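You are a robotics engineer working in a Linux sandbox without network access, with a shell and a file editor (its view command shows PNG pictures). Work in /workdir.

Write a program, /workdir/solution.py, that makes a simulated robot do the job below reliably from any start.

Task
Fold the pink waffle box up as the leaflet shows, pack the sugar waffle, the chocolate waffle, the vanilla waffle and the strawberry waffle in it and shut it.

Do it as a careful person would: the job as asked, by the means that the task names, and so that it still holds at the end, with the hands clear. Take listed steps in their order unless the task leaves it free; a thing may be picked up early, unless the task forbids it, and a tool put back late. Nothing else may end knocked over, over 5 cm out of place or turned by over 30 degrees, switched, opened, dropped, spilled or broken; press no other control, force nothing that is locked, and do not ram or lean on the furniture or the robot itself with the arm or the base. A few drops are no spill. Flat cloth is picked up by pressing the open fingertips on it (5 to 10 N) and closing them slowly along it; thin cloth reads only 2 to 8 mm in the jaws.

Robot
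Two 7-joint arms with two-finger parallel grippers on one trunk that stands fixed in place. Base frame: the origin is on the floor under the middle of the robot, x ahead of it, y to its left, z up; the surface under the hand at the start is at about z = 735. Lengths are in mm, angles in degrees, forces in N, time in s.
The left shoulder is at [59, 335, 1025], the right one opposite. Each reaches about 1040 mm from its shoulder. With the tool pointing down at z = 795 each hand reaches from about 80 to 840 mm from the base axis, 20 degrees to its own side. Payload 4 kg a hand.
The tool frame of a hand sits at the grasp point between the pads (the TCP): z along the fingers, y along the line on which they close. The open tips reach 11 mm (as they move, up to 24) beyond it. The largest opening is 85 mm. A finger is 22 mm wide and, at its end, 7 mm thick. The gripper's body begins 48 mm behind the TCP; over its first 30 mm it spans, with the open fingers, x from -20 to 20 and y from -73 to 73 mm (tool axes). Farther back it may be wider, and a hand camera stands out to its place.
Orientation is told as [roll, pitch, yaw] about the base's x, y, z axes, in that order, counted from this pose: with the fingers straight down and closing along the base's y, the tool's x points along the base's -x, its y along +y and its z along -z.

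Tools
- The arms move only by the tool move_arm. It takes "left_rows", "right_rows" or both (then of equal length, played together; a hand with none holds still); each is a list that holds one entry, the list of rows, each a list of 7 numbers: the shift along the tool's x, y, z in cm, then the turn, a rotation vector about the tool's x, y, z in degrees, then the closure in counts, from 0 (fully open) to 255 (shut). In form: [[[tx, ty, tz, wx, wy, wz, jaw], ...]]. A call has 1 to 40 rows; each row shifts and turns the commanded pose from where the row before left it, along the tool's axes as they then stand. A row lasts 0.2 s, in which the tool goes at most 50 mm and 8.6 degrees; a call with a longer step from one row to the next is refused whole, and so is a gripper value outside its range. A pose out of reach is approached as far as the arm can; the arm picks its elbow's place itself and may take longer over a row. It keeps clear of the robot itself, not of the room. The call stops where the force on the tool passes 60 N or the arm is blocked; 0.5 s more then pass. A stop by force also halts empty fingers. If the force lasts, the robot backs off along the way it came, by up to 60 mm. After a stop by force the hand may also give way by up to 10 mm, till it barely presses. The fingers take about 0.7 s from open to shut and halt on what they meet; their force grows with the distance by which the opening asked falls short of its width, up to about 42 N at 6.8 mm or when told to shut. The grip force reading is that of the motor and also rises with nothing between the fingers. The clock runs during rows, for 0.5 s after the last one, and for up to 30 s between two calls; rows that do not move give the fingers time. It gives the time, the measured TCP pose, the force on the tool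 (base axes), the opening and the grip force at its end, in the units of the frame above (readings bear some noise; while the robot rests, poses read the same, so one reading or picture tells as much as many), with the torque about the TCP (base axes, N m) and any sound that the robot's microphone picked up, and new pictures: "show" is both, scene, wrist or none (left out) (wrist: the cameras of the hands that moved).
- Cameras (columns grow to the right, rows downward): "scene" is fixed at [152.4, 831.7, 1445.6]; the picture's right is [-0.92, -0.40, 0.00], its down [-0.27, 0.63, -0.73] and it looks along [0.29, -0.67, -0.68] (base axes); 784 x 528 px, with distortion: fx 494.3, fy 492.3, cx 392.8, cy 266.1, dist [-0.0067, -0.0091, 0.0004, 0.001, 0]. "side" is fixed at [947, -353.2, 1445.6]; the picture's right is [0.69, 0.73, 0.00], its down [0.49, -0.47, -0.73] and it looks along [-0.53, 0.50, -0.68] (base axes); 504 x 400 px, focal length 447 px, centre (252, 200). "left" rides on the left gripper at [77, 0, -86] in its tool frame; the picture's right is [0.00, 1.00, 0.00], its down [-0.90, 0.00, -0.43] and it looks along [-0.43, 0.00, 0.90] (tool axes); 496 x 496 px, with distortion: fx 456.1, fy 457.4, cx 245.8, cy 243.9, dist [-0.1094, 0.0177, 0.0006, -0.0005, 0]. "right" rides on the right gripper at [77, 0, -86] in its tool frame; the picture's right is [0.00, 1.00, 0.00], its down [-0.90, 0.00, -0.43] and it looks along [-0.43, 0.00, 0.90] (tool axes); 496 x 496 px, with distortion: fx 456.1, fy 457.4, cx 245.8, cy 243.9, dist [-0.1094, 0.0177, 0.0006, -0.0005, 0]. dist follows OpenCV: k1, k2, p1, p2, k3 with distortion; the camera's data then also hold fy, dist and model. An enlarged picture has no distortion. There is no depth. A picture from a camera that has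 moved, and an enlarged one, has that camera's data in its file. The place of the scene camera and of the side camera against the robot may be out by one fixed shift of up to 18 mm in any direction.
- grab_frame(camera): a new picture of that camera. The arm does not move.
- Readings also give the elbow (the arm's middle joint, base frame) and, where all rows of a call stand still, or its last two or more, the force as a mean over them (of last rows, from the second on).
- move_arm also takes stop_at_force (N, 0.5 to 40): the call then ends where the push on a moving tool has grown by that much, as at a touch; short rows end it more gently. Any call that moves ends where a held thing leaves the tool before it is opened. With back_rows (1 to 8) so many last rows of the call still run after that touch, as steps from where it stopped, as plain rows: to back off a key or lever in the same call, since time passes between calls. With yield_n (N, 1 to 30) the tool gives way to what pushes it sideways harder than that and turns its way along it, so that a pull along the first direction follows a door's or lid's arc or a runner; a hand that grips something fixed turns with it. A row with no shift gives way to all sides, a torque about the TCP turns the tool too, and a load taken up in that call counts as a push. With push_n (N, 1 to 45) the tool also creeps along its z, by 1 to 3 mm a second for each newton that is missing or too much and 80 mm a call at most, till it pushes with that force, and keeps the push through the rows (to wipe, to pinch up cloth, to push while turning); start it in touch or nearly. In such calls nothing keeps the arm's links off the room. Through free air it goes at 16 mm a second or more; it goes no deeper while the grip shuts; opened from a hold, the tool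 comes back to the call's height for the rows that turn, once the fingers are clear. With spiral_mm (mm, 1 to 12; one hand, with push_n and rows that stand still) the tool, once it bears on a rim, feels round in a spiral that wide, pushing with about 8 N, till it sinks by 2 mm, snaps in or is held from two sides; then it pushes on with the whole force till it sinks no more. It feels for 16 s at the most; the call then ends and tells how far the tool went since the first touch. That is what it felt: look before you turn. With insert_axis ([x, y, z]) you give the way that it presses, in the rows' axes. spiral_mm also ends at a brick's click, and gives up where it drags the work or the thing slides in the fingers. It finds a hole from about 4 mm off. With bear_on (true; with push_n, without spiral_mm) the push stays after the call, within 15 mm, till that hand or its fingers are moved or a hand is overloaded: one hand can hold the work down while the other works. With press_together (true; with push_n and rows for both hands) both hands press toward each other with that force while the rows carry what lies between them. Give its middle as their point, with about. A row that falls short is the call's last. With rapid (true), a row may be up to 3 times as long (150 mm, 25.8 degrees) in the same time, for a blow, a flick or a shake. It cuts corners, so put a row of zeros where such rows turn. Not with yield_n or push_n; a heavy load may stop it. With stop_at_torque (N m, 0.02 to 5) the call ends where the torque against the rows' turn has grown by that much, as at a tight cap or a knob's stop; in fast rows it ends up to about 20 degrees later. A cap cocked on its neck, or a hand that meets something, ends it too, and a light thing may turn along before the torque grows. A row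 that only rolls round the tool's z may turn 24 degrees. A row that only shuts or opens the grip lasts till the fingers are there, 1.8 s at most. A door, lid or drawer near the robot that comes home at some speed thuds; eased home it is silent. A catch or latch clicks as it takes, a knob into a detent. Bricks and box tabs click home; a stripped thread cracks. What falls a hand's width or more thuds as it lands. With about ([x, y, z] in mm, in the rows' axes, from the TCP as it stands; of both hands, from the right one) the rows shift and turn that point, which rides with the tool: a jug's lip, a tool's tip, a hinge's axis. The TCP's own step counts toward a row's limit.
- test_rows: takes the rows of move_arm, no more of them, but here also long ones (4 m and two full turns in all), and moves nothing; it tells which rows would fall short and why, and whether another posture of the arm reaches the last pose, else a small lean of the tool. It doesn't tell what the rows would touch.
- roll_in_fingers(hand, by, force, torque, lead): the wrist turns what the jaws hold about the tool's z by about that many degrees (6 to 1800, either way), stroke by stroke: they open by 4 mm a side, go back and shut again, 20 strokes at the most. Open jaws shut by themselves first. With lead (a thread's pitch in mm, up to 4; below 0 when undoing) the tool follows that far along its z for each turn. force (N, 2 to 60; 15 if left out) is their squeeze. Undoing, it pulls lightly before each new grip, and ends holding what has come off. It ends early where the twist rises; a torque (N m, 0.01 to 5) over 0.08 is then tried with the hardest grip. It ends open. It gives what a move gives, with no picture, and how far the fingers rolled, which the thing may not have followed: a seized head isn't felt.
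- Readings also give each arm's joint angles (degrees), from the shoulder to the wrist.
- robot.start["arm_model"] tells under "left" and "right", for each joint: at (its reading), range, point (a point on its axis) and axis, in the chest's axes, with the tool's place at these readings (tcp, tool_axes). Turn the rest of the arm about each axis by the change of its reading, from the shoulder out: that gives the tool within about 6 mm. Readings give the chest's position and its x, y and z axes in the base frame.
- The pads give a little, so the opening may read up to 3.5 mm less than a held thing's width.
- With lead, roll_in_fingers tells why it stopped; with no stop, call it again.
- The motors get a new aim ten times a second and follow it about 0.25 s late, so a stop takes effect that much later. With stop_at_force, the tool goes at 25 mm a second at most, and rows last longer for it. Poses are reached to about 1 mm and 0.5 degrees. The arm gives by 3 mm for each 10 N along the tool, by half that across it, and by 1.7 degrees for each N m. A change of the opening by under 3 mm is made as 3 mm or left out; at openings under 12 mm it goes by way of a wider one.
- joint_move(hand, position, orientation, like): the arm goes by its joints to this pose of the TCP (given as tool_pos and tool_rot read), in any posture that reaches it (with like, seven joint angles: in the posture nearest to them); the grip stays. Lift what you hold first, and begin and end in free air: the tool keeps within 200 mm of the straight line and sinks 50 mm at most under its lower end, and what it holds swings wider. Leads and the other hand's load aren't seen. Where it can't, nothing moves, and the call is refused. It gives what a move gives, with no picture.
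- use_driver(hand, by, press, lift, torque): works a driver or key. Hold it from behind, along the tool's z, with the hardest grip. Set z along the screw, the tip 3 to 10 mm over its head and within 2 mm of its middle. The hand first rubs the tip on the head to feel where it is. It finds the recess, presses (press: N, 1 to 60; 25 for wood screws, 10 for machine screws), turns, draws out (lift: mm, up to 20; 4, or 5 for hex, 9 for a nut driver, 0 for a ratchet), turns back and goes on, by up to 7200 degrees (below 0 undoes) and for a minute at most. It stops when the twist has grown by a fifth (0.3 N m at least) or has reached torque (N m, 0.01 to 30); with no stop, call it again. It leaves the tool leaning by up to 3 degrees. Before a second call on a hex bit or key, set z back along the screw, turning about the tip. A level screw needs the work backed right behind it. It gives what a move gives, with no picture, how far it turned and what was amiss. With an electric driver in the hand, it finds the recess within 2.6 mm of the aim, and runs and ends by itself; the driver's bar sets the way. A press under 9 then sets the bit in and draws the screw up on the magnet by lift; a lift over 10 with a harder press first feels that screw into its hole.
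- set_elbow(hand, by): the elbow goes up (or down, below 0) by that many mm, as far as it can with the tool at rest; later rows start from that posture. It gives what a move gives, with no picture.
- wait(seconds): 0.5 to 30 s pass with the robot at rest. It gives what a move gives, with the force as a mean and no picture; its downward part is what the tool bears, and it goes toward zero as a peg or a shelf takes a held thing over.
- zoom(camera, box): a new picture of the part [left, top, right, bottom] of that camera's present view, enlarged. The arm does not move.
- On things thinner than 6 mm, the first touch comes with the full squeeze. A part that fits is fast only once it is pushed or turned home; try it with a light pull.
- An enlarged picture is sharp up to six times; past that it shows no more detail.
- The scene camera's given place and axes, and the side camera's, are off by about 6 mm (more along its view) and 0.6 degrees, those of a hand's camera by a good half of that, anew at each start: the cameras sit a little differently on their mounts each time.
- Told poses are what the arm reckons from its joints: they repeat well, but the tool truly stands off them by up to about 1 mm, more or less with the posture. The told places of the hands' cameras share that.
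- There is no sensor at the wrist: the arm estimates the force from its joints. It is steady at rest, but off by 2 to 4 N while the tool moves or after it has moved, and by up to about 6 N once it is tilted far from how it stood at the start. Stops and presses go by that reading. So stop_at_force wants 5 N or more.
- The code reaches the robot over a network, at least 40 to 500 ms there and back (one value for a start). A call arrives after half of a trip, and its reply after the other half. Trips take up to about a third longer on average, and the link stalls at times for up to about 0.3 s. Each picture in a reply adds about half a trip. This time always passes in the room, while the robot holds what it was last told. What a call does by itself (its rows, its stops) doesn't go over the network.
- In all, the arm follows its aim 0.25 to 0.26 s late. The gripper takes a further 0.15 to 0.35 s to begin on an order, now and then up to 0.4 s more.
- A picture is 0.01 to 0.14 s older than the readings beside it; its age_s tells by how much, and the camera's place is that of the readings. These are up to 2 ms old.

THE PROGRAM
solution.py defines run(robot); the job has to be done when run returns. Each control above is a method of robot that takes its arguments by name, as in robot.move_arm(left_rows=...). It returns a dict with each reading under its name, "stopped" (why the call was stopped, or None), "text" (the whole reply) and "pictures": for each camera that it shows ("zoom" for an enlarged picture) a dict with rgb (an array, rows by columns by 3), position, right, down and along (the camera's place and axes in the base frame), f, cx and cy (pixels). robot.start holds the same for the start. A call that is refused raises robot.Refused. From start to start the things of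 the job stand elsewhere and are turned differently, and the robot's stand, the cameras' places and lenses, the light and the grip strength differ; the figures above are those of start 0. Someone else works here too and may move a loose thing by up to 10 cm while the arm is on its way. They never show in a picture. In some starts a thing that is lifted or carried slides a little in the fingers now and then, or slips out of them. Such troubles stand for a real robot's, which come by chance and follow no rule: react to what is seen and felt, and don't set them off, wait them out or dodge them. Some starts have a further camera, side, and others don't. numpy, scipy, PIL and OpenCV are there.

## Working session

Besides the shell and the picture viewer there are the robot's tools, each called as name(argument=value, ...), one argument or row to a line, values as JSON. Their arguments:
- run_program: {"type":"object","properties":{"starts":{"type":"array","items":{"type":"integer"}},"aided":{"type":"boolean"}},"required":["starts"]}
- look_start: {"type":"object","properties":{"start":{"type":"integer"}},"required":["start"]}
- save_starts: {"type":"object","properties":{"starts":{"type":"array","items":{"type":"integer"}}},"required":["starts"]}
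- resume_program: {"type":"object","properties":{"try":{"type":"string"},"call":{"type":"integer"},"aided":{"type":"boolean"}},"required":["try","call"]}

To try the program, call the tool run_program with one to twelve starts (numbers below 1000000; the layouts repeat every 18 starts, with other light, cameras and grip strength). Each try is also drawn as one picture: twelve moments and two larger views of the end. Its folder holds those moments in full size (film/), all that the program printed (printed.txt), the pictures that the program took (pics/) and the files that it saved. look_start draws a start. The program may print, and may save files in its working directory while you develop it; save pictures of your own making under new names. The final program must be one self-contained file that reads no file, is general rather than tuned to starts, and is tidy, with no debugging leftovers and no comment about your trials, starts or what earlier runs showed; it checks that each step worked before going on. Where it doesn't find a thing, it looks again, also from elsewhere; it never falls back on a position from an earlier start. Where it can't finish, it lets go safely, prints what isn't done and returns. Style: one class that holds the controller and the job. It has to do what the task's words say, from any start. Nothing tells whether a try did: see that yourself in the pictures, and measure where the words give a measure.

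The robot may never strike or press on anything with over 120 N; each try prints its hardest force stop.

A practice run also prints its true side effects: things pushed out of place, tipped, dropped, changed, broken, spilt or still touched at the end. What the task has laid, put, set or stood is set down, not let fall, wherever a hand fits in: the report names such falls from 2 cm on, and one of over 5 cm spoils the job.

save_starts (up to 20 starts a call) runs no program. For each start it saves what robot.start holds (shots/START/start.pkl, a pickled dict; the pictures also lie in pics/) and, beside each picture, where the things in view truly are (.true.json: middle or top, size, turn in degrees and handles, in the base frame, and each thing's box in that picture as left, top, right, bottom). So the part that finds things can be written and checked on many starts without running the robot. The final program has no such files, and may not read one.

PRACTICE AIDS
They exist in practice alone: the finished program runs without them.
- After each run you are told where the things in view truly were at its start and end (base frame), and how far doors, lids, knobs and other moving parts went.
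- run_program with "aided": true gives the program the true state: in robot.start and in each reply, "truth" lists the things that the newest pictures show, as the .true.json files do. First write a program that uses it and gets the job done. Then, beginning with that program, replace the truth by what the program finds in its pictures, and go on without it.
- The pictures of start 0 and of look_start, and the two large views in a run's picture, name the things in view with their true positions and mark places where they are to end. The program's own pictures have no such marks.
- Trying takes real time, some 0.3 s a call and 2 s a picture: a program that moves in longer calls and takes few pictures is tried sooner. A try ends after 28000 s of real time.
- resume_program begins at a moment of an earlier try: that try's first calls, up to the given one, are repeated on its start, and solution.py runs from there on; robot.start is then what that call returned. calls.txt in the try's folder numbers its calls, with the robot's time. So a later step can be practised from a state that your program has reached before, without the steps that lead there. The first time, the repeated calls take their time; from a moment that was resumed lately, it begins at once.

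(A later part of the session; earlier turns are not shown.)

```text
truly, at the end (base frame, mm): pink waffle box middle [462.0, 205.0, 736.0], turned 3.0 degrees; sugar waffle middle [437.0, -159.0, 749.0], turned 55.0 degrees; pink waffle box inside top [462.0, 206.0, 738.0], turned 3.0 degrees; chocolate waffle middle [376.0, -114.0, 749.0], turned 50.0 degrees; vanilla waffle middle [369.0, -251.0, 749.0], turned 52.0 degrees; strawberry waffle middle [308.0, -206.0, 749.0], turned 56.0 degrees; pink waffle box inner wall middle [467.0, 112.0, 786.0], turned to 65.0 degrees (shut 90.0, open 0.0); pink waffle box wall top middle [468.0, 89.0, 777.0], turned to 47.4 degrees (shut 90.0, open 0.0); pink waffle box front wall middle [467.0, 104.0, 755.0], turned to 50.5 degrees (shut 90.0, open 0.0); pink waffle box right front ear middle [546.0, 124.0, 763.0], turned to 85.6 degrees (shut 90.0, open 0.0); pink waffle box left front ear middle [386.0, 117.0, 764.0], turned to 88.0 degrees (shut 90.0, open 0.0); pink waffle box lid middle [452.0, 420.0, 736.0], turned to 0.0 degrees (shut 90.0, open 0.0); pink waffle box lid flap middle [447.0, 521.0, 736.0], turned to -0.0 degrees (shut 90.0, open 0.0); pink waffle box right side middle [571.0, 210.0, 761.0], turned to 83.9 degrees (shut 90.0, open 0.0); pink waffle box left side middle [353.0, 200.0, 760.0], turned to 83.1 degrees (shut 90.0, open 0.0); pink waffle box right lid wing middle [573.0, 429.0, 736.0], turned to 0.1 degrees (shut 90.0, open 0.0)
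truly, parts that move: pink waffle box right side turns from 90 (shut) to 0 (open) degrees: 0 at the start, 0 to 139 on the way, 83.9 at the end; pink waffle box right front ear turns from 90 (shut) to 0 (open) degrees: -0 at the start, -6.7 to 144.9 on the way, 85.6 at the end; pink waffle box right back ear turns from 90 (shut) to 0 (open) degrees: 0 at the start, -6.7 to 147 on the way, 85.4 at the end; pink waffle box front wall turns from 90 (shut) to 0 (open) degrees: -0 at the start, -0 to 90.9 on the way, 50.5 at the end; pink waffle box wall top turns from 90 (shut) to 0 (open) degrees: -0 at the start, -0 to 93.4 on the way, 47.4 at the end; pink waffle box inner wall turns from 90 (shut) to 0 (open) degrees: -0 at the start, -0 to 114.5 on the way, 65 at the end; pink waffle box back wall turns from 90 (shut) to 0 (open) degrees: -0 at the start, -0 to 2.2 on the way, -0 at the end; pink waffle box right lid wing turns from 90 (shut) to 0 (open) degrees: 0 at the start, 0 to 0.1 on the way, 0.1 at the end
TROUBLE the front wall would not fold

start 115: the program ran to its end; ended at 913 s after 729 calls; force stops 0; side effects: none; picture: runs/037_start115/film.png
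truly, at the start (base frame, mm): pink waffle box middle [417.0, 227.0, 736.0], turned 9.0 degrees; sugar waffle middle [411.0, -136.0, 749.0], turned 164.0 degrees; pink waffle box inside top [417.0, 229.0, 737.0], turned 9.0 degrees; chocolate waffle middle [388.0, -208.0, 749.0], turned 159.0 degrees; vanilla waffle middle [520.0, -170.0, 749.0], turned 161.0 degrees; strawberry waffle middle [497.0, -243.0, 749.0], turned 165.0 degrees; waffle tray middle [454.0, -189.0, 741.0], turned 72.0 degrees; pink waffle box right side middle [546.0, 247.0, 736.0], turned to 0.0 degrees (shut 90.0, open 0.0); pink waffle box right front ear middle [563.0, 137.0, 736.0], turned to -0.0 degrees (shut 90.0, open 0.0); pink waffle box front wall middle [434.0, 119.0, 736.0], turned to -0.0 degrees (shut 90.0, open 0.0); pink waffle box right back ear middle [529.0, 355.0, 736.0], turned to 0.0 degrees (shut 90.0, open 0.0); pink waffle box back wall middle [401.0, 336.0, 736.0], turned to -0.0 degrees (shut 90.0, open 0.0); pink waffle box wall top middle [438.0, 92.0, 736.0], turned to -0.0 degrees (shut 90.0, open 0.0); pink waffle box inner wall middle [442.0, 65.0, 736.0], turned to -0.0 degrees (shut 90.0, open 0.0); pink waffle box left side middle [288.0, 208.0, 736.0], turned to 0.0 degrees (shut 90.0, open 0.0); waffle box leaflet middle [795.0, 197.0, 868.0], turned -77.0 degrees
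truly, at the end (base frame, mm): pink waffle box inside top [484.0, 48.0, 737.0], turned 0.0 degrees; pink waffle box wall top middle [484.0, -36.0, 785.0], turned to 84.0 degrees (shut 90.0, open 0.0); pink waffle box front wall middle [484.0, -39.0, 761.0], turned to 89.4 degrees (shut 90.0, open 0.0); pink waffle box inner wall middle [484.0, -33.0, 762.0], turned to 95.1 degrees (shut 90.0, open 0.0); pink waffle box lid flap middle [484.0, -29.0, 758.0], turned to 85.1 degrees (shut 90.0, open 0.0); pink waffle box lid middle [484.0, 53.0, 782.0], turned to 94.7 degrees (shut 90.0, open 0.0); pink waffle box left lid wing middle [381.0, 50.0, 762.0], turned to 89.5 degrees (shut 90.0, open 0.0); waffle tray middle [454.0, -189.0, 741.0], turned 72.0 degrees; pink waffle box left side middle [377.0, 47.0, 761.0], turned to 89.6 degrees (shut 90.0, open 0.0); pink waffle box right lid wing middle [586.0, 50.0, 762.0], turned to 89.8 degrees (shut 90.0, open 0.0); pink waffle box right side middle [590.0, 47.0, 761.0], turned to 89.6 degrees (shut 90.0, open 0.0); pink waffle box back wall middle [484.0, 133.0, 761.0], turned to 87.6 degrees (shut 90.0, open 0.0); waffle box leaflet middle [795.0, 197.0, 868.0], turned -77.0 degrees
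truly, parts that move: pink waffle box right side turns from 90 (shut) to 0 (open) degrees: 0 at the start, 0 to 140 on the way, 89.6 at the end; pink waffle box right front ear turns from 90 (shut) to 0 (open) degrees: -0 at the start, -8.7 to 145.9 on the way, 89.6 at the end; pink waffle box front wall turns from 90 (shut) to 0 (open) degrees: -0 at the start, -0 to 90.7 on the way, 89.4 at the end; pink waffle box right back ear turns from 90 (shut) to 0 (open) degrees: 0 at the start, -8.7 to 146.3 on the way, 89.4 at the end; pink waffle box back wall turns from 90 (shut) to 0 (open) degrees: -0 at the start, -0.2 to 90.5 on the way, 87.6 at the end; pink waffle box wall top turns from 90 (shut) to 0 (open) degrees: -0 at the start, -0 to 99.8 on the way, 84 at the end; pink waffle box inner wall turns from 90 (shut) to 0 (open) degrees: -0 at the start, -0 to 107.5 on the way, 95.1 at the end; pink waffle box left side turns from 90 (shut) to 0 (open) degrees: 0 at the start, 0 to 140.1 on the way, 89.6 at the end
Trying again: the box is not where it was.
Trying again: the box is not where it was.
TROUBLE the lid would not fold

start 116: the program ran to its end; ended at 707 s after 525 calls; force stops 0; side effects: none; picture: runs/037_start116/film.png
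truly, at the start (base frame, mm): pink waffle box middle [407.0, 234.0, 736.0], turned -18.0 degrees; sugar waffle middle [494.0, -220.0, 749.0], turned -43.0 degrees; pink waffle box inside top [408.0, 235.0, 737.0], turned -18.0 degrees; chocolate waffle middle [548.0, -166.0, 749.0], turned -48.0 degrees; vanilla waffle middle [413.0, -140.0, 749.0], turned -46.0 degrees; strawberry waffle middle [467.0, -86.0, 749.0], turned -42.0 degrees; waffle tray middle [480.0, -153.0, 741.0], turned -135.0 degrees; pink waffle box right side middle [531.0, 193.0, 736.0], turned to 0.0 degrees (shut 90.0, open 0.0); pink waffle box right front ear middle [496.0, 87.0, 736.0], turned to -0.0 degrees (shut 90.0, open 0.0); pink waffle box right back ear middle [566.0, 297.0, 736.0], turned to 0.0 degrees (shut 90.0, open 0.0); pink waffle box front wall middle [373.0, 130.0, 736.0], turned to -0.0 degrees (shut 90.0, open 0.0); pink waffle box wall top middle [364.0, 104.0, 736.0], turned to -0.0 degrees (shut 90.0, open 0.0); pink waffle box back wall middle [442.0, 338.0, 736.0], turned to -0.0 degrees (shut 90.0, open 0.0); pink waffle box inner wall middle [356.0, 78.0, 736.0], turned to -0.0 degrees (shut 90.0, open 0.0); waffle box leaflet middle [787.0, 79.0, 868.0], turned -96.0 degrees; pink waffle box right lid wing middle [591.0, 404.0, 736.0], turned to 0.0 degrees (shut 90.0, open 0.0)
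truly, at the end (base frame, mm): pink waffle box middle [486.0, 108.0, 736.0], turned -3.0 degrees; pink waffle box inside top [486.0, 110.0, 737.0], turned -3.0 degrees; pink waffle box wall top middle [482.0, 26.0, 785.0], turned to 83.9 degrees (shut 90.0, open 0.0); pink waffle box front wall middle [482.0, 23.0, 761.0], turned to 89.4 degrees (shut 90.0, open 0.0); pink waffle box inner wall middle [482.0, 29.0, 762.0], turned to 95.2 degrees (shut 90.0, open 0.0); pink waffle box lid flap middle [483.0, 33.0, 758.0], turned to 85.1 degrees (shut 90.0, open 0.0); pink waffle box lid middle [487.0, 115.0, 782.0], turned to 94.7 degrees (shut 90.0, open 0.0); pink waffle box right lid wing middle [589.0, 107.0, 762.0], turned to 89.7 degrees (shut 90.0, open 0.0); pink waffle box right side middle [592.0, 103.0, 761.0], turned to 89.9 degrees (shut 90.0, open 0.0); pink waffle box left lid wing middle [385.0, 117.0, 762.0], turned to 90.8 degrees (shut 90.0, open 0.0); pink waffle box left side middle [380.0, 114.0, 761.0], turned to 89.6 degrees (shut 90.0, open 0.0); pink waffle box back wall middle [490.0, 195.0, 761.0], turned to 87.6 degrees (shut 90.0, open 0.0); waffle tray middle [480.0, -153.0, 741.0], turned -135.0 degrees; waffle box leaflet middle [787.0, 79.0, 868.0], turned -96.0 degrees
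truly, parts that move: pink waffle box right side turns from 90 (shut) to 0 (open) degrees: 0 at the start, 0 to 139.3 on the way, 89.9 at the end; pink waffle box right front ear turns from 90 (shut) to 0 (open) degrees: -0 at the start, -7.2 to 148.4 on the way, 89.6 at the end; pink waffle box right back ear turns from 90 (shut) to 0 (open) degrees: 0 at the start, -7.2 to 147.2 on the way, 89.4 at the end; pink waffle box front wall turns from 90 (shut) to 0 (open) degrees: -0 at the start, -0 to 90.7 on the way, 89.4 at the end; pink waffle box wall top turns from 90 (shut) to 0 (open) degrees: -0 at the start, -0 to 99.7 on the way, 83.9 at the end; pink waffle box back wall turns from 90 (shut) to 0 (open) degrees: -0 at the start, -0.2 to 90.5 on the way, 87.6 at the end; pink waffle box inner wall turns from 90 (shut) to 0 (open) degrees: -0 at the start, -0 to 108 on the way, 95.2 at the end; pink waffle box right lid wing turns from 90 (shut) to 0 (open) degrees: 0 at the start, 0 to 152.8 on the way, 89.7 at the end
Trying again: the sugar waffle is not in the fingers.
ALL DONE, clicks 2

start 119: the program ran to its end; ended at 732 s after 474 calls; force stops 0; side effects: none; picture: runs/037_start119/film.png
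truly, at the start (base frame, mm): pink waffle box middle [405.0, 115.0, 736.0], turned 18.0 degrees; sugar waffle middle [406.0, -247.0, 749.0], turned 75.0 degrees; pink waffle box inside top [404.0, 116.0, 737.0], turned 18.0 degrees; chocolate waffle middle [334.0, -225.0, 749.0], turned 70.0 degrees; vanilla waffle middle [373.0, -356.0, 749.0], turned 72.0 degrees; strawberry waffle middle [300.0, -334.0, 749.0], turned 76.0 degrees; waffle tray middle [353.0, -290.0, 741.0], turned -17.0 degrees; pink waffle box right side middle [529.0, 156.0, 736.0], turned to 0.0 degrees (shut 90.0, open 0.0); pink waffle box right front ear middle [564.0, 50.0, 736.0], turned to -0.0 degrees (shut 90.0, open 0.0); waffle box leaflet middle [731.0, -22.0, 868.0], turned -93.0 degrees; pink waffle box front wall middle [440.0, 10.0, 736.0], turned to -0.0 degrees (shut 90.0, open 0.0); pink waffle box wall top middle [448.0, -15.0, 736.0], turned to -0.0 degrees (shut 90.0, open 0.0); pink waffle box right back ear middle [494.0, 260.0, 736.0], turned to 0.0 degrees (shut 90.0, open 0.0); pink waffle box inner wall middle [456.0, -41.0, 736.0], turned to -0.0 degrees (shut 90.0, open 0.0); pink waffle box back wall middle [370.0, 219.0, 736.0], turned to -0.0 degrees (shut 90.0, open 0.0); pink waffle box left side middle [281.0, 74.0, 736.0], turned to 0.0 degrees (shut 90.0, open 0.0)
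truly, at the end (base frame, mm): pink waffle box inside top [484.0, 88.0, 737.0], turned -3.0 degrees; pink waffle box wall top middle [479.0, 4.0, 785.0], turned to 84.0 degrees (shut 90.0, open 0.0); pink waffle box front wall middle [479.0, 1.0, 761.0], turned to 89.4 degrees (shut 90.0, open 0.0); pink waffle box inner wall middle [479.0, 7.0, 762.0], turned to 95.1 degrees (shut 90.0, open 0.0); pink waffle box lid flap middle [479.0, 11.0, 758.0], turned to 85.1 degrees (shut 90.0, open 0.0); pink waffle box lid middle [484.0, 93.0, 782.0], turned to 94.7 degrees (shut 90.0, open 0.0); pink waffle box right lid wing middle [586.0, 85.0, 762.0], turned to 89.3 degrees (shut 90.0, open 0.0); pink waffle box left lid wing middle [382.0, 96.0, 762.0], turned to 89.6 degrees (shut 90.0, open 0.0); pink waffle box right side middle [590.0, 81.0, 761.0], turned to 89.6 degrees (shut 90.0, open 0.0); pink waffle box left side middle [377.0, 93.0, 761.0], turned to 89.6 degrees (shut 90.0, open 0.0); pink waffle box back wall middle [488.0, 173.0, 761.0], turned to 87.6 degrees (shut 90.0, open 0.0); waffle box leaflet middle [731.0, -22.0, 868.0], turned -93.0 degrees; waffle tray middle [353.0, -290.0, 741.0], turned -17.0 degrees
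truly, parts that move: pink waffle box right side turns from 90 (shut) to 0 (open) degrees: 0 at the start, 0 to 139.4 on the way, 89.6 at the end; pink waffle box right front ear turns from 90 (shut) to 0 (open) degrees: -0 at the start, -7.4 to 147.6 on the way, 89.6 at the end; pink waffle box front wall turns from 90 (shut) to 0 (open) degrees: -0 at the start, -0 to 90.7 on the way, 89.4 at the end; pink waffle box wall top turns from 90 (shut) to 0 (open) degrees: -0 at the start, -0 to 98.3 on the way, 84 at the end; pink waffle box right back ear turns from 90 (shut) to 0 (open) degrees: 0 at the start, -7.4 to 145.6 on the way, 89.4 at the end; pink waffle box inner wall turns from 90 (shut) to 0 (open) degrees: -0 at the start, -0 to 107.9 on the way, 95.1 at the end; pink waffle box back wall turns from 90 (shut) to 0 (open) degrees: -0 at the start, -0.3 to 90.5 on the way, 87.6 at the end; pink waffle box left side turns from 90 (shut) to 0 (open) degrees: 0 at the start, 0 to 140.8 on the way, 89.6 at the end
ALL DONE, clicks 2

start 120: the program ran to its end; ended at 774 s after 468 calls; force stops 0; side effects: none; picture: runs/037_start120/film.png
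truly, at the start (base frame, mm): pink waffle box middle [400.0, 214.0, 736.0], turned -14.0 degrees; sugar waffle middle [506.0, -126.0, 749.0], turned 74.0 degrees; pink waffle box inside top [401.0, 215.0, 737.0], turned -14.0 degrees; chocolate waffle middle [433.0, -102.0, 749.0], turned 69.0 degrees; vanilla waffle middle [471.0, -234.0, 749.0], turned 71.0 degrees; strawberry waffle middle [398.0, -211.0, 749.0], turned 75.0 degrees; pink waffle box right back ear middle [553.0, 289.0, 736.0], turned to 0.0 degrees (shut 90.0, open 0.0); pink waffle box right side middle [527.0, 182.0, 736.0], turned to 0.0 degrees (shut 90.0, open 0.0); pink waffle box back wall middle [427.0, 321.0, 736.0], turned to -0.0 degrees (shut 90.0, open 0.0); waffle tray middle [452.0, -168.0, 741.0], turned -18.0 degrees; pink waffle box right lid wing middle [570.0, 397.0, 736.0], turned to 0.0 degrees (shut 90.0, open 0.0); pink waffle box lid middle [452.0, 423.0, 736.0], turned to 0.0 degrees (shut 90.0, open 0.0); pink waffle box right front ear middle [500.0, 74.0, 736.0], turned to -0.0 degrees (shut 90.0, open 0.0); pink waffle box front wall middle [374.0, 107.0, 736.0], turned to -0.0 degrees (shut 90.0, open 0.0); pink waffle box wall top middle [367.0, 81.0, 736.0], turned to -0.0 degrees (shut 90.0, open 0.0); pink waffle box left back ear middle [300.0, 351.0, 736.0], turned to 0.0 degrees (shut 90.0, open 0.0)
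truly, at the end (base frame, mm): pink waffle box middle [494.0, 101.0, 736.0], turned 1.0 degrees; pink waffle box inside top [494.0, 102.0, 737.0], turned 1.0 degrees; pink waffle box wall top middle [495.0, 18.0, 785.0], turned to 83.8 degrees (shut 90.0, open 0.0); pink waffle box front wall middle [495.0, 15.0, 761.0], turned to 89.4 degrees (shut 90.0, open 0.0); pink waffle box inner wall middle [495.0, 21.0, 762.0], turned to 95.3 degrees (shut 90.0, open 0.0); pink waffle box lid flap middle [495.0, 25.0, 758.0], turned to 85.1 degrees (shut 90.0, open 0.0); pink waffle box lid middle [494.0, 107.0, 782.0], turned to 94.7 degrees (shut 90.0, open 0.0); pink waffle box left lid wing middle [392.0, 103.0, 762.0], turned to 90.9 degrees (shut 90.0, open 0.0); pink waffle box right lid wing middle [596.0, 106.0, 762.0], turned to 88.8 degrees (shut 90.0, open 0.0); pink waffle box left side middle [387.0, 100.0, 761.0], turned to 89.6 degrees (shut 90.0, open 0.0); pink waffle box right side middle [600.0, 102.0, 761.0], turned to 89.6 degrees (shut 90.0, open 0.0); pink waffle box back wall middle [493.0, 187.0, 761.0], turned to 87.6 degrees (shut 90.0, open 0.0); waffle tray middle [452.0, -168.0, 741.0], turned -18.0 degrees; waffle box leaflet middle [794.0, 257.0, 868.0], turned -83.0 degrees
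truly, parts that move: pink waffle box right back ear turns from 90 (shut) to 0 (open) degrees: 0 at the start, -8 to 149.6 on the way, 89.4 at the end; pink waffle box right side turns from 90 (shut) to 0 (open) degrees: 0 at the start, 0 to 139.7 on the way, 89.6 at the end; pink waffle box back wall turns from 90 (shut) to 0 (open) degrees: -0 at the start, -0.1 to 90.5 on the way, 87.6 at the end; pink waffle box right lid wing turns from 90 (shut) to 0 (open) degrees: 0 at the start, 0 to 151 on the way, 88.8 at the end; pink waffle box lid turns from 90 (shut) to 0 (open) degrees: 0 at the start, -0.4 to 94.7 on the way, 94.7 at the end; pink waffle box right front ear turns from 90 (shut) to 0 (open) degrees: -0 at the start, -8 to 146.1 on the way, 89.6 at the end; pink waffle box front wall turns from 90 (shut) to 0 (open) degrees: -0 at the start, -0 to 90.8 on the way, 89.4 at the end; pink waffle box wall top turns from 90 (shut) to 0 (open) degrees: -0 at the start, -0 to 98.1 on the way, 83.8 at the end
ALL DONE, clicks 2

start 123: the program ran to its end; ended at 793 s after 462 calls; force stops 0; side effects: none; picture: runs/037_start123/film.png
truly, at the start (base frame, mm): pink waffle box middle [418.0, 72.0, 736.0], turned -7.0 degrees; sugar waffle middle [403.0, -232.0, 749.0], turned 115.0 degrees; pink waffle box inside top [419.0, 74.0, 737.0], turned -7.0 degrees; chocolate waffle middle [333.0, -262.0, 749.0], turned 110.0 degrees; vanilla waffle middle [448.0, -337.0, 749.0], turned 112.0 degrees; strawberry waffle middle [378.0, -367.0, 749.0], turned 116.0 degrees; pink waffle box right side middle [548.0, 56.0, 736.0], turned to 0.0 degrees (shut 90.0, open 0.0); pink waffle box front wall middle [405.0, -37.0, 736.0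], turned to -0.0 degrees (shut 90.0, open 0.0); pink waffle box wall top middle [402.0, -64.0, 736.0], turned to -0.0 degrees (shut 90.0, open 0.0); pink waffle box right front ear middle [534.0, -55.0, 736.0], turned to -0.0 degrees (shut 90.0, open 0.0); pink waffle box back wall middle [432.0, 182.0, 736.0], turned to -0.0 degrees (shut 90.0, open 0.0); pink waffle box inner wall middle [398.0, -90.0, 736.0], turned to -0.0 degrees (shut 90.0, open 0.0); pink waffle box right back ear middle [561.0, 165.0, 736.0], turned to 0.0 degrees (shut 90.0, open 0.0); pink waffle box left side middle [289.0, 89.0, 736.0], turned to 0.0 degrees (shut 90.0, open 0.0); pink waffle box left front ear middle [275.0, -23.0, 736.0], turned to -0.0 degrees (shut 90.0, open 0.0); pink waffle box left back ear middle [303.0, 197.0, 736.0], turned to 0.0 degrees (shut 90.0, open 0.0)
truly, at the end (base frame, mm): pink waffle box inside top [489.0, 51.0, 737.0], turned 0.0 degrees; pink waffle box wall top middle [490.0, -34.0, 785.0], turned to 83.8 degrees (shut 90.0, open 0.0); pink waffle box front wall middle [490.0, -37.0, 761.0], turned to 89.4 degrees (shut 90.0, open 0.0); pink waffle box inner wall middle [490.0, -31.0, 762.0], turned to 95.3 degrees (shut 90.0, open 0.0); pink waffle box lid flap middle [490.0, -27.0, 758.0], turned to 85.1 degrees (shut 90.0, open 0.0); pink waffle box lid middle [489.0, 55.0, 782.0], turned to 94.6 degrees (shut 90.0, open 0.0); pink waffle box left lid wing middle [388.0, 52.0, 762.0], turned to 91.6 degrees (shut 90.0, open 0.0); pink waffle box left side middle [383.0, 48.0, 761.0], turned to 89.6 degrees (shut 90.0, open 0.0); pink waffle box right lid wing middle [592.0, 53.0, 762.0], turned to 89.9 degrees (shut 90.0, open 0.0); pink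 waffle box back wall middle [489.0, 136.0, 761.0], turned to 87.6 degrees (shut 90.0, open 0.0); pink waffle box right side middle [596.0, 50.0, 761.0], turned to 89.6 degrees (shut 90.0, open 0.0); waffle tray middle [390.0, -299.0, 741.0], turned 23.0 degrees; waffle box leaflet middle [797.0, 45.0, 868.0], turned -108.0 degrees
truly, parts that move: pink waffle box right side turns from 90 (shut) to 0 (open) degrees: 0 at the start, 0 to 139.1 on the way, 89.6 at the end; pink waffle box front wall turns from 90 (shut) to 0 (open) degrees: -0 at the start, -0 to 90.7 on the way, 89.4 at the end; pink waffle box wall top turns from 90 (shut) to 0 (open) degrees: -0 at the start, -0 to 99.6 on the way, 83.8 at the end; pink waffle box right front ear turns from 90 (shut) to 0 (open) degrees: -0 at the start, -6.8 to 145.1 on the way, 89.6 at the end; pink waffle box back wall turns from 90 (shut) to 0 (open) degrees: -0 at the start, -0.1 to 90.5 on the way, 87.6 at the end; pink waffle box inner wall turns from 90 (shut) to 0 (open) degrees: -0 at the start, -0 to 107.4 on the way, 95.3 at the end; pink waffle box right back ear turns from 90 (shut) to 0 (open) degrees: 0 at the start, -6.8 to 148.9 on the way, 89.4 at the end; pink waffle box left side turns from 90 (shut) to 0 (open) degrees: 0 at the start, 0 to 141.1 on the way, 89.6 at the end
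ALL DONE, clicks 2

start 124: the program ran to its end; ended at 850 s after 542 calls; force stops 0; side effects: none; picture: runs/037_start124/film.png
truly, at the start (base frame, mm): pink waffle box middle [450.0, 180.0, 736.0], turned -34.0 degrees; sugar waffle middle [415.0, -139.0, 749.0], turned -167.0 degrees; pink waffle box inside top [451.0, 182.0, 737.0], turned -34.0 degrees; chocolate waffle middle [430.0, -213.0, 749.0], turned -172.0 degrees; vanilla waffle middle [527.0, -117.0, 749.0], turned -170.0 degrees; strawberry waffle middle [542.0, -191.0, 749.0], turned -166.0 degrees; pink waffle box right side middle [559.0, 107.0, 736.0], turned to 0.0 degrees (shut 90.0, open 0.0); pink waffle box back wall middle [512.0, 271.0, 736.0], turned to -0.0 degrees (shut 90.0, open 0.0); pink waffle box right back ear middle [620.0, 198.0, 736.0], turned to 0.0 degrees (shut 90.0, open 0.0); pink waffle box front wall middle [389.0, 89.0, 736.0], turned to -0.0 degrees (shut 90.0, open 0.0); pink waffle box right front ear middle [496.0, 15.0, 736.0], turned to -0.0 degrees (shut 90.0, open 0.0); pink waffle box wall top middle [373.0, 67.0, 736.0], turned to -0.0 degrees (shut 90.0, open 0.0); waffle tray middle [478.0, -165.0, 741.0], turned 101.0 degrees; pink waffle box left side middle [342.0, 254.0, 736.0], turned to 0.0 degrees (shut 90.0, open 0.0); pink waffle box lid middle [571.0, 359.0, 736.0], turned to 0.0 degrees (shut 90.0, open 0.0); pink waffle box left back ear middle [404.0, 344.0, 736.0], turned to 0.0 degrees (shut 90.0, open 0.0)
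truly, at the end (base frame, mm): pink waffle box middle [490.0, 59.0, 736.0], turned 0.0 degrees; pink waffle box inside top [490.0, 60.0, 737.0], turned 0.0 degrees; pink waffle box wall top middle [490.0, -24.0, 785.0], turned to 84.1 degrees (shut 90.0, open 0.0); pink waffle box front wall middle [490.0, -27.0, 761.0], turned to 89.4 degrees (shut 90.0, open 0.0); pink waffle box inner wall middle [490.0, -21.0, 762.0], turned to 95.1 degrees (shut 90.0, open 0.0); pink waffle box lid flap middle [490.0, -17.0, 758.0], turned to 85.1 degrees (shut 90.0, open 0.0); pink waffle box lid middle [490.0, 65.0, 782.0], turned to 94.7 degrees (shut 90.0, open 0.0); waffle tray middle [478.0, -165.0, 741.0], turned 101.0 degrees; pink waffle box right lid wing middle [592.0, 63.0, 762.0], turned to 89.8 degrees (shut 90.0, open 0.0); pink waffle box left lid wing middle [388.0, 62.0, 762.0], turned to 91.4 degrees (shut 90.0, open 0.0); pink waffle box right side middle [596.0, 59.0, 761.0], turned to 89.6 degrees (shut 90.0, open 0.0); pink waffle box left side middle [383.0, 59.0, 761.0], turned to 89.6 degrees (shut 90.0, open 0.0); pink waffle box back wall middle [490.0, 146.0, 761.0], turned to 87.6 degrees (shut 90.0, open 0.0); waffle box leaflet middle [833.0, 124.0, 868.0], turned -92.0 degrees
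truly, parts that move: pink waffle box right side turns from 90 (shut) to 0 (open) degrees: 0 at the start, 0 to 139.3 on the way, 89.6 at the end; pink waffle box back wall turns from 90 (shut) to 0 (open) degrees: -0 at the start, -0.2 to 90.5 on the way, 87.6 at the end; pink waffle box right back ear turns from 90 (shut) to 0 (open) degrees: 0 at the start, -7.2 to 148 on the way, 89.4 at the end; pink waffle box front wall turns from 90 (shut) to 0 (open) degrees: -0 at the start, -0 to 90.6 on the way, 89.4 at the end; pink waffle box right front ear turns from 90 (shut) to 0 (open) degrees: -0 at the start, -7.2 to 146.5 on the way, 89.6 at the end; pink waffle box wall top turns from 90 (shut) to 0 (open) degrees: -0 at the start, -0 to 99 on the way, 84.1 at the end; pink waffle box left side turns from 90 (shut) to 0 (open) degrees: 0 at the start, 0 to 140.7 on the way, 89.6 at the end; pink waffle box lid turns from 90 (shut) to 0 (open) degrees: 0 at the start, -0.4 to 94.7 on the way, 94.7 at the end
Trying again: the fingers met something at the chocolate waffle.
Trying again: the chocolate waffle is not to be found.
Trying again: the chocolate waffle is not to be found.
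ALL DONE, clicks 2
```

```bash
cd /workdir; for k in 109 113; do echo "=== $k"; awk '/MARK front ears/{f=1} f{print}' runs/037_start$k/log.txt | grep -v " l tip\|^ *>" | cut -c1-175 | sed -n '2,32p'; done
```

```text
=== 109
STEP front wall box [465.9 181.2  -3.2] margin [23.3]
== #144 front wall ok=True box [465.9 181.2  -3.2] err [ 0.  -0.4 -0.3] len 3435 wood [0 1 0 0]  cpu0.5
== #151 front wall ok=True box [465.9 181.1  -3.3] err [ 0.  -0.5 -0.3] len 3415 wood [0 1 0 0]  cpu0.6
#152 253s r tip [  -0.1 -206.8    4.8] lag [0.  0.5 0.3] att [-85   1   0] F [-0.9 -0.1  0.8] w60.5 g0.1 q [ 43  47   9  95 -11  40  63] gap296 
#153 255s r tip [   2.1 -206.3    0.3] lag [-2.   0.1 -7.1] att [-86   0   0] F [-1.  -1.6  4.3] w51.3 g1.4 q [ 43  47   9  95 -11  39  63] gap295 touch
#154 257s r tip [  -1.8 -198.8    0.6] lag [1.7 4.9 1.2] att [-86   1   0] F [ -2.5 -10.3   5.3] w60.7 g0.6 q [ 44  48   9  94 -11  40  62] gap288 
#155 258s r tip [  -1.7 -198.9    0.5] lag [1.6 2.8 1.3] att [-86   1   0] F [-1.7 -7.7  4.2] w60.7 g0.4 q [ 44  48   9  94 -11  40  62] gap288 
#156 264s r tip [  -1.4 -103.1   80.1] lag [1.2 0.3 0.3] att [-90   1   0] F [-1.5 -4.   3.6] w60.7 g0.2 q [ 52  47  12  76 -11  59  49] gap194 
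#158 269s r tip [  -1.6 -211.1   53.4] lag [ 1.3 -0.4  1.7] att [-90   1   0] F [-0.8  0.9  2. ] w60.5 g0.0 q [ 44  42  11  95 -11  46  59] gap300 
#159 272s r tip [  -1.2 -210.1   54.6] lag [0.9 0.2 1.9] att [ 0 -7  0] F [-0.9 -0.2  0.5] w40.5 g0.0 q [ 35  39  -9 101  17  37 122] gap302 
#160 277s r tip [ -0.9 -66.8  45.8] lag [ 0.6 -1.1 -2.1] att [ 0 -7  0] F [ 0.5 -0.6  6.7] w39.1 g2.1 q [ 47  50  -8  77  16  50 115] gap162 
#161 280s r tip [ -3.  -65.2   9.8] lag [ 2.5 -2.3  1.3] att [ 0 -7  0] F [-0.4  1.6  1.1] w48.8 g1.4 q [ 47  53  -8  78  17  46 114] gap158 
#162 282s r tip [ -2.1 -86.8   7.8] lag [1.7 4.1 9.6] att [ 0 -7  0] F [-2.3 -2.7  0.8] w8.1 g9.1 q [ 46  52  -8  81  17  44 114] gap178 STOP stopped in row 11 (right hand): t
#163 284s r tip [ -2.  -86.6  11.5] lag [1.7 3.7 5.9] att [ 0 -7  1] F [-2.7 -5.4 -6. ] w8.1 g20.3 q [ 46  52  -8  81  18  46 114] gap177 
#164 286s r tip [  0.2 -82.5  80.7] lag [-0.2 -0.5  0.8] att [ 0 -8  0] F [-1.6 -0.9  2.6] w29.9 g0.1 q [ 45  46 -10  79  17  52 115] gap178 
#165 288s r tip [  0.  -81.5  60.8] lag [-0.  -1.1  0.7] att [0 0 0] F [-2.3 -2.3  1.4] w0.0 g20.1 q [ 40  51 -14  72  13  59 122] gap172 
#166 289s r tip [  0.3 -81.6  61. ] lag [-0.2 -1.   0.5] att [0 0 0] F [-2.2 -2.3  1.4] w0.0 g20.0 q [ 40  51 -14  72  13  58 122] gap172 
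#167 291s r tip [  0.5 -79.1  51.5] lag [-0.4 -3.3 -7. ] att [ 0  0 -1] F [-2.1 -2.  11.9] w0.0 g20.7 q [ 40  52 -14  72  13  57 121] gap171 
#168 292s r tip [  0.8 -81.6  70.1] lag [-0.7 -1.  -0.6] att [0 0 0] F [-1.3 -2.   1.7] w0.0 g20.5 q [ 40  50 -14  71  13  60 122] gap173 
#169 294s r tip [ 50.6 -81.9  61.3] lag [-0.6 -0.7  0.2] att [0 0 0] F [ 1.3 -0.   0.6] w0.0 g20.3 q [ 37  55 -13  62  12  64 126] gap173 
#170 295s r tip [ 50.5 -81.7  61.6] lag [-0.4 -0.9 -0.1] att [0 0 0] F [1.1 0.1 0.6] w0.0 g20.3 q [ 37  55 -13  62  12  64 126] gap173 
#171 297s r tip [ 51.1 -79.8  51.7] lag [-0.9 -2.7 -7.2] att [0 0 0] F [-0.3 -1.3  9.1] w0.0 g20.5 q [ 37  56 -13  63  12  62 126] gap172 
#172 297s r tip [ 49.8 -81.8  68.6] lag [ 0.2 -0.8  0.9] att [0 0 0] F [-0.6 -1.3 -1.4] w0.0 g20.8 q [ 37  54 -14  62  12  64 126] gap172 
#173 299s r tip [-49.9 -81.7  61.7] lag [-0.  -0.9 -0.2] att [0 0 0] F [-0.2 -0.8  0.3] w0.0 g19.7 q [ 43  47 -14  80  13  54 116] gap187 
#174 300s r tip [-49.9 -81.9  62. ] lag [-0.  -0.7 -0.5] att [0 0 0] F [ 0.2 -0.8  0.7] w0.0 g20.7 q [ 43  47 -14  80  13  54 117] gap187 
#175 302s r tip [-49.1 -80.5  51.7] lag [-0.8 -2.  -7.2] att [0 0 0] F [-1.  -2.4 10. ] w0.0 g19.3 q [ 44  48 -13  80  12  53 117] gap186 
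#176 303s r tip [-49.5 -81.7  70.2] lag [-0.4 -0.9 -0.7] att [0 0 0] F [-2.6 -1.8 -0.4] w0.0 g20.1 q [ 43  47 -14  79  12  55 117] gap188 
#179 312s r tip [   1.3 -113.2  226.7] lag [-1.2 -0.8 -0.3] att [-90   0 -35] F [ 0.8 -0.4  1.3] w84.9 g0.1 q [ 18  27 -15  98 -35  40  81] gap450 
== #183 front wall ok=True box [464.6 177.2  -3.4] err [ 0.2 -0.6 -0.3] len 4495 wood [0 0 0 2] fwa=51/48.6 rim=50/51.1 iwa=58/59.1 cpu1.1
STEP front wall box [464.6 177.2  -3.4] margin [19.3]
== #188 front wall ok=True box [464.6 177.3  -3.4] err [ 0.3 -0.6 -0.2] len 3525 wood [0 0 0 1]  cpu0.5
=== 113
STEP front wall box [464.3 204.7   2.6] margin [16.5]
== #147 front wall ok=True box [464.3 204.6   2.6] err [-0.3 -0.3 -0.2] len 3340 wood [0 0 0 0]  cpu0.6
== #154 front wall ok=True box [464.3 204.7   2.6] err [-0.2 -0.2 -0.2] len 2925 wood [0 0 0 0]  cpu0.6
#155 242s r tip [  -0.8 -206.4    5.2] lag [ 0.8  0.3 -0.2] att [-86   1   0] F [ 0.4 -2.5 -0.2] w60.1 g0.0 q [ 26  52 -21  88  23  46  41] gap295 
#156 243s r tip [  -0.4 -206.8    0.8] lag [ 0.4  0.6 -5.8] att [-86   1   0] F [ 0.9 -0.5  1.5] w60.1 g0.1 q [ 26  52 -21  88  23  45  40] gap295 touch
#157 245s r tip [   0.4 -199.6    0.6] lag [-0.4  5.5 -0.1] att [-86   1   1] F [ -0.7 -10.6   3.5] w60.5 g0.3 q [ 27  53 -20  86  23  46  40] gap286 
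#158 252s r tip [  -0.4 -100.5   79.3] lag [ 0.4 -0.1 -0.2] att [-90   0   0] F [ 0.1 -3.   3.1] w60.5 g0.2 q [ 36  52 -22  68  19  63  34] gap190 
#160 257s r tip [  -0.6 -211.2   55.5] lag [ 0.6 -0.3 -0.5] att [-90   0   0] F [-0.8 -1.   0.7] w60.1 g0.1 q [ 25  46 -22  88  20  50  39] gap300 
#161 260s r tip [  -0.1 -209.6   56.7] lag [ 0.  -0.4 -0.2] att [ 0 -8  0] F [-0.1 -1.3 -0.3] w40.0 g0.1 q [ 18  47 -39  95  46  49 106] gap299 
#162 265s r tip [ -0.5 -66.7  49.3] lag [ 0.5 -1.3 -5.7] att [ 0 -8  0] F [-0.8 -5.2 11.4] w38.7 g3.1 q [ 34  58 -38  71  44  61 104] gap160 
#163 267s r tip [ -0.3 -67.7  25.3] lag [  0.2   0.1 -15.8] att [ 0 -8  0] F [ 1.9 -0.4  0.2] w38.1 g1.6 q [ 35  59 -37  72  45  58 102] gap159 STOP stopped in row 5 (right ha
#164 268s r tip [  0.8 -67.8  11.8] lag [-0.8  0.3 -2.2] att [ 0 -8  0] F [ 0.5 -1.5  3.6] w38.5 g2.8 q [ 35  60 -36  73  46  56 102] gap159 
#165 272s r tip [  0.8 -82.6  14.5] lag [-0.8 -0.1  3. ] att [ 0 -8  1] F [ 2.7  3.2 -8. ] w7.9 g17.8 q [ 34  59 -36  75  46  56 102] gap173 
#166 274s r tip [  1.  -82.6  80.8] lag [-0.9 -0.4  0.7] att [ 0 -8  0] F [ 0.5 -0.9  0. ] w29.9 g0.1 q [ 32  54 -39  73  43  62 105] gap176 
#167 276s r tip [  0.5 -82.2  61.1] lag [-0.5 -0.3  0.4] att [0 0 0] F [ 0.1 -0.9  1.3] w0.0 g27.4 q [ 30  59 -41  66  38  68 112] gap172 
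#168 277s r tip [  0.6 -82.1  61.5] lag [-0.5 -0.4 -0. ] att [0 0 0] F [ 0.2 -1.   1.4] w0.0 g27.4 q [ 30  59 -41  66  38  68 112] gap171 
#169 279s r tip [  1.  -81.7  52.9] lag [-0.9 -1.  -8.4] att [0 0 0] F [-0.6 -1.9  0.6] w0.0 g27.3 q [ 30  60 -41  65  38  68 112] gap170 touch
#170 280s r tip [  0.8 -82.4  76.8] lag [0.1 0.7 1.1] att [0 0 0] F [-1.2  0.3  0.9] w0.0 g27.1 q [ 30  58 -42  64  37  70 113] gap172 
#171 281s r tip [ 50.  -83.2  60.1] lag [-0.1  0.5  1.4] att [0 0 0] F [-1.  -1.6 -0.1] w0.0 g26.7 q [ 30  64 -41  54  38  74 119] gap170 
#172 283s r tip [ 49.8 -83.2  60.4] lag [0.1 0.5 1.1] att [0 0 0] F [-0.9 -1.5 -0.2] w0.0 g26.8 q [ 30  64 -41  54  38  74 119] gap170 
#173 285s r tip [ 49.9 -83.7  52.3] lag [ 0.1  1.  -7.8] att [0 0 0] F [-0.3 -2.7  2.7] w0.0 g27.0 q [ 30  64 -41  54  38  73 119] gap170 touch
#174 286s r tip [ 49.3 -83.2  77.3] lag [ 0.6 -0.4  0. ] att [0 0 0] F [ 1.  -0.4 -0.9] w0.0 g27.2 q [ 30  63 -41  53  37  75 120] gap170 
#175 287s r tip [-50.7 -82.2  61.4] lag [ 0.8 -0.3  0.1] att [0 0 0] F [ 1.3 -0.5 -0.5] w0.0 g27.5 q [ 31  55 -41  75  37  62 106] gap187 
#176 288s r tip [-50.3 -82.2  61.2] lag [ 0.4 -0.3  0.3] att [0 0 0] F [ 1.5 -0.5 -0.3] w0.0 g27.3 q [ 31  55 -41  75  37  63 106] gap186 
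#177 290s r tip [-50.8 -82.3  52.8] lag [ 0.8 -0.2 -8.3] att [0 0 0] F [-1.  -1.7  2.4] w0.0 g27.2 q [ 32  56 -40  75  37  62 106] gap186 touch
#178 292s r tip [-50.1 -81.3  77.5] lag [-0.6 -1.1  0.3] att [0 0 0] F [ 0.2  0.1 -1.3] w0.0 g26.8 q [ 31  54 -41  74  36  65 107] gap186 
#181 302s r tip [  -0.1 -112.6  225.9] lag [ 0.1 -1.4  0.4] att [-90   0 -35] F [-0.7  0.1 -1.3] w84.7 g0.1 q [  3  38 -44  90  -4  40  59] gap449 
== #185 front wall ok=True box [463.9 205.2   2.6] err [-0.1  0.4 -0.1] len 4440 wood [0 0 0 0] fwa=52/51.1 rim=41/47.7 iwa=55/62.4 cpu1.9
STEP front wall box [463.9 205.2   2.6] margin [16.6]
== #190 front wall ok=True box [463.8 205.2   2.6] err [-0.2  0.3 -0.1] len 3930 wood [0 0 0 0] rim=41/47.7 iwa=55/62.4 cpu0.6
== #197 front wall ok=True box [464.  205.1   2.7] err [-0.   0.3 -0.1] len 3465 wood [0 0 0 0] iwa=55/62.4 cpu0.5
```

```bash
cd /workdir; for k in 108 109 110 111 112 113 115 116 119 120 123 124; do echo "=== $k"; awk '/MARK front ears/{f=1} /MARK front wall/{exit} f{print}' runs/037_start$k/log.txt | grep "STEP\|HEARD\| r tip.*w[0-9]\.[0-9] g\| r tip.*w1[0-9]\.[0-9] g\|fwa=" | grep -v "tip \[.* [67][0-9]\.[0-9 ]\] lag" | awk '/STEP/{n++} n<=1' | sed 's/ q \[.*gap[0-9]*//; s/att \[[^]]*\]//' | cut -c1-150; done; grep -o "heard.*" runs/037_start1*/texts.txt | sort | uniq -c | cut -c1-150
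```

```text
=== 108
STEP front wall box [481.7 228.9  -0.6] margin [20.6]
#161 281s r tip [  0.5 -80.3  12.7] lag [-0.6 -2.2  4.7]  F [ 2.6  4.6 -6.2] w9.6 g5.3 
#165 288s r tip [  1.4 -81.7  52.4] lag [-1.4 -0.9 -7.9]  F [-0.3  0.6  1. ] w0.0 g20.6 touch
#169 293s r tip [ 49.7 -82.3  52. ] lag [ 0.2 -0.4 -7.5]  F [-1.4  0.5 10.3] w0.0 g19.7 
#173 299s r tip [-50.4 -82.3  52.4] lag [ 0.3 -0.4 -7.9]  F [-0.6 -0.1  0. ] w0.0 g20.1 touch
== #181 front wall ok=True box [481.  229.4  -0.6] err [ 0.  -0.6 -0. ] len 4320 wood [0 7 3 0] fwa=83/88.5 nwa=83/88.5 ffe=82/89.6 nfe=84/89.6 fwa=90
=== 109
STEP front wall box [465.9 181.2  -3.2] margin [23.3]
#162 282s r tip [ -2.1 -86.8   7.8] lag [1.7 4.1 9.6]  F [-2.3 -2.7  0.8] w8.1 g9.1 STOP stopped in row 11 (right hand): the held thing left the tool;
#163 284s r tip [ -2.  -86.6  11.5] lag [1.7 3.7 5.9]  F [-2.7 -5.4 -6. ] w8.1 g20.3 
#167 291s r tip [  0.5 -79.1  51.5] lag [-0.4 -3.3 -7. ]  F [-2.1 -2.  11.9] w0.0 g20.7 
#171 297s r tip [ 51.1 -79.8  51.7] lag [-0.9 -2.7 -7.2]  F [-0.3 -1.3  9.1] w0.0 g20.5 
#175 302s r tip [-49.1 -80.5  51.7] lag [-0.8 -2.  -7.2]  F [-1.  -2.4 10. ] w0.0 g19.3 
== #183 front wall ok=True box [464.6 177.2  -3.4] err [ 0.2 -0.6 -0.3] len 4495 wood [0 0 0 2] fwa=51/48.6 rim=50/51.1 iwa=58/59.1 cpu1.1
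=== 110
STEP front wall box [482.9 219.9  -0.3] margin [33.3]
#164 262s r tip [  2.4 -55.9  36.9] lag [ -2.  -25.1 -19.3]  F [ 0.7 -2.   3. ] w8.0 g0.1 STOP stopped in row 6 (right hand): the held thing left the 
#165 265s r tip [  1.2 -72.5  30.1] lag [ -0.9  -9.5 -12.6]  F [ 1.4  8.3 18.1] w9.7 g20.8 
#169 271s r tip [ -0.7 -83.3  43.6] lag [0.8 0.6 0.9]  F [-0.7  0.2  1.9] w0.0 g23.9 
#173 277s r tip [ 49.4 -79.8  52.5] lag [ 0.8 -2.6 -8. ]  F [-1.6  0.3 14.5] w0.0 g24.3 
#177 283s r tip [-50.  -80.3  56.5] lag [  0.2  -2.2 -12. ]  F [ 0.4 -0.8  3.7] w0.0 g24.3 touch
#178 284s r tip [-49.6 -80.3  80.3] lag [-0.4 -0.   1.2]  F [ 0.   0.  -0.7] w0.0 g24.1 
== #185 front wall ok=True box [471.8 202.2  -3.1] err [ 0.5 -1.2 -0.2] len 3550 wood [0 0 0 2] fwa=86/75.8 nwa=82/75.6 ffe=88/96.6 nfe=88/96.9 fwa=86
=== 111
STEP front wall box [431.8 291.9  -0.4] margin [20.5]
#224 405s r tip [  0.2 -82.4  12.7] lag [-0.2 -0.2  4.8]  F [ 5.3  4.5 -7. ] w8.0 g21.5 
#228 412s r tip [ -0.1 -81.4  51.5] lag [ 0.1 -1.2 -7. ]  F [-0.7 -0.4 10.8] w0.0 g27.1 
     HEARD click, click
== #236 front wall ok=True box [432.2 292.9  -0.3] err [ 0.2  0.5 -0.2] len 4395 wood [1 7 3 0] fwa=83/89.0 nwa=82/89.0 ffe=82/89.6 fwa=90/89.4 rim=90
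=== 112
STEP front wall box [463.8 164.4  -2.9] margin [35.9]
#164 308s r tip [  0.3 -83.1  13.5] lag [-0.3  0.4  3.9]  F [ 4.8  2.2 -7.7] w8.2 g19.4 
#168 316s r tip [  0.4 -82.   52.5] lag [-0.3 -0.8 -8. ]  F [ 0.8 -1.7  2. ] w0.0 g18.8 touch
#172 322s r tip [ 49.8 -82.4  52.6] lag [ 0.1 -0.3 -8.1]  F [ 1.5 -2.7  2.2] w0.0 g18.2 touch
#176 328s r tip [-49.8 -83.5  52.4] lag [-0.3  0.8 -7.9]  F [ 0.7 -1.4  1.3] w0.0 g19.0 touch
== #184 front wall ok=True box [463.2 164.7  -3. ] err [0.4 0.1 0. ] len 4250 wood [0 0 0 0] fwa=52/50.9 rim=46/49.7 iwa=61/62.1 cpu1.2
=== 113
STEP front wall box [464.3 204.7   2.6] margin [16.5]
#165 272s r tip [  0.8 -82.6  14.5] lag [-0.8 -0.1  3. ]  F [ 2.7  3.2 -8. ] w7.9 g17.8 
#169 279s r tip [  1.  -81.7  52.9] lag [-0.9 -1.  -8.4]  F [-0.6 -1.9  0.6] w0.0 g27.3 touch
#173 285s r tip [ 49.9 -83.7  52.3] lag [ 0.1  1.  -7.8]  F [-0.3 -2.7  2.7] w0.0 g27.0 touch
#177 290s r tip [-50.8 -82.3  52.8] lag [ 0.8 -0.2 -8.3]  F [-1.  -1.7  2.4] w0.0 g27.2 touch
== #185 front wall ok=True box [463.9 205.2   2.6] err [-0.1  0.4 -0.1] len 4440 wood [0 0 0 0] fwa=52/51.1 rim=41/47.7 iwa=55/62.4 cpu1.9
=== 115
STEP front wall box [480.9 220.4  -0.3] margin [30.]
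#161 271s r tip [ -0.2 -82.3  12.2] lag [-0.  -0.2  5.2]  F [ 5.4  2.7 -7. ] w8.1 g14.5 
#165 279s r tip [  1.  -81.4  51.7] lag [-1.2 -1.3 -7.2]  F [ 0.7 -2.5  2.2] w0.0 g35.2 touch
     HEARD click, click
== #173 front wall ok=True box [480.4 221.   -0.4] err [-1.   0.8  0. ] len 2695 wood [10  6  3  3] nwa=83/89.0 ffe=84/89.6 fwa=87/89.4 rim=89/84.0 iw
=== 116
STEP front wall box [490.8 237.2  -2.9] margin [20.1]
#162 265s r tip [  0.8 -83.2  11.9] lag [-0.8  0.6  5.6]  F [ 4.3 -1.6 -5.1] w8.1 g19.9 
#166 271s r tip [  0.8 -79.8  51.2] lag [-0.8 -2.8 -6.7]  F [-2.2 -3.3 10.5] w0.0 g18.8 
     HEARD click, click
== #174 front wall ok=True box [490.2 237.9  -2.9] err [1.4 1.3 0.1] len 3975 wood [1 5 3 0] fwa=83/89.0 nwa=84/89.0 fwa=90/89.4 rim=90/83.9 iwa=90/95
=== 119
STEP front wall box [468.8 188.6  -3.3] margin [40.8]
#163 301s r tip [  0.9 -82.5  13.3] lag [-0.9 -0.2  4.2]  F [  2.5   1.2 -10. ] w8.0 g32.3 
#167 307s r tip [  0.7 -81.7  52.5] lag [-0.6 -0.9 -8. ]  F [-0.5 -1.   1. ] w0.0 g32.7 touch
     HEARD click, click
== #175 front wall ok=True box [467.9 189.7  -3.4] err [-1.7  1.5 -0.3] len 3695 wood [1 6 3 0] fwa=83/89.0 nwa=83/89.0 fwa=89/89.4 rim=93/84.0 iwa=95
=== 120
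STEP front wall box [486.  228.4  -0.3] margin [22.6]
#162 305s r tip [  0.9 -82.   12.1] lag [-1.  -0.6  5.4]  F [ 2.8  2.3 -6.4] w8.0 g18.4 
#166 312s r tip [  0.5 -81.   51.1] lag [-0.5 -1.6 -6.6]  F [-1.9 -2.1 11.2] w0.0 g31.0 
     HEARD click, click
== #174 front wall ok=True box [485.4 229.3  -0.2] err [ 1.   0.1 -0.1] len 4635 wood [0 7 3 0] fwa=82/88.9 nwa=84/88.9 ffe=82/89.6 fwa=90/89.4 rim=77
=== 123
STEP front wall box [480.6 213.   -0.1] margin [55.6]
#161 323s r tip [ -0.7 -81.7  12.3] lag [ 0.5 -0.9  5.1]  F [ 0.8  5.  -8.4] w7.9 g11.7 
#165 330s r tip [  0.3 -81.5  51.6] lag [-0.3 -1.1 -7.1]  F [-0.8 -2.1  9.4] w0.0 g17.3 
     HEARD click, click
== #173 front wall ok=True box [479.8 213.5  -0.1] err [-0.6 -0.3 -0. ] len 3185 wood [0 6 3 0] fwa=83/89.0 fwa=91/89.4 rim=97/83.8 iwa=90/95.3 cpu1.2
=== 124
STEP front wall box [480.4 221.6   0. ] margin [49.6]
#161 307s r tip [ -1.8 -82.   13.1] lag [ 1.6 -0.7  4.3]  F [  0.2   5.1 -10.1] w8.0 g15.7 
#165 314s r tip [ -0.7 -81.7  52.2] lag [ 0.6 -1.1 -7.7]  F [0.2 0.6 1.5] w0.0 g28.5 touch
     HEARD click, click
== #173 front wall ok=True box [480.6 222.2   0.1] err [0.6 1.2 0.1] len 3430 wood [0 6 3 1] fwa=82/89.0 fwa=91/89.4 rim=89/84.0 iwa=90/95.1 cpu1.2
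      1 runs/037_start111/texts.txt:heard: click, click
      1 runs/037_start115/texts.txt:heard: click, click
      1 runs/037_start116/texts.txt:heard: click, click
      1 runs/037_start119/texts.txt:heard: click, click
      1 runs/037_start120/texts.txt:heard: click, click
      1 runs/037_start123/texts.txt:heard: click, click
      1 runs/037_start124/texts.txt:heard: click, click
```

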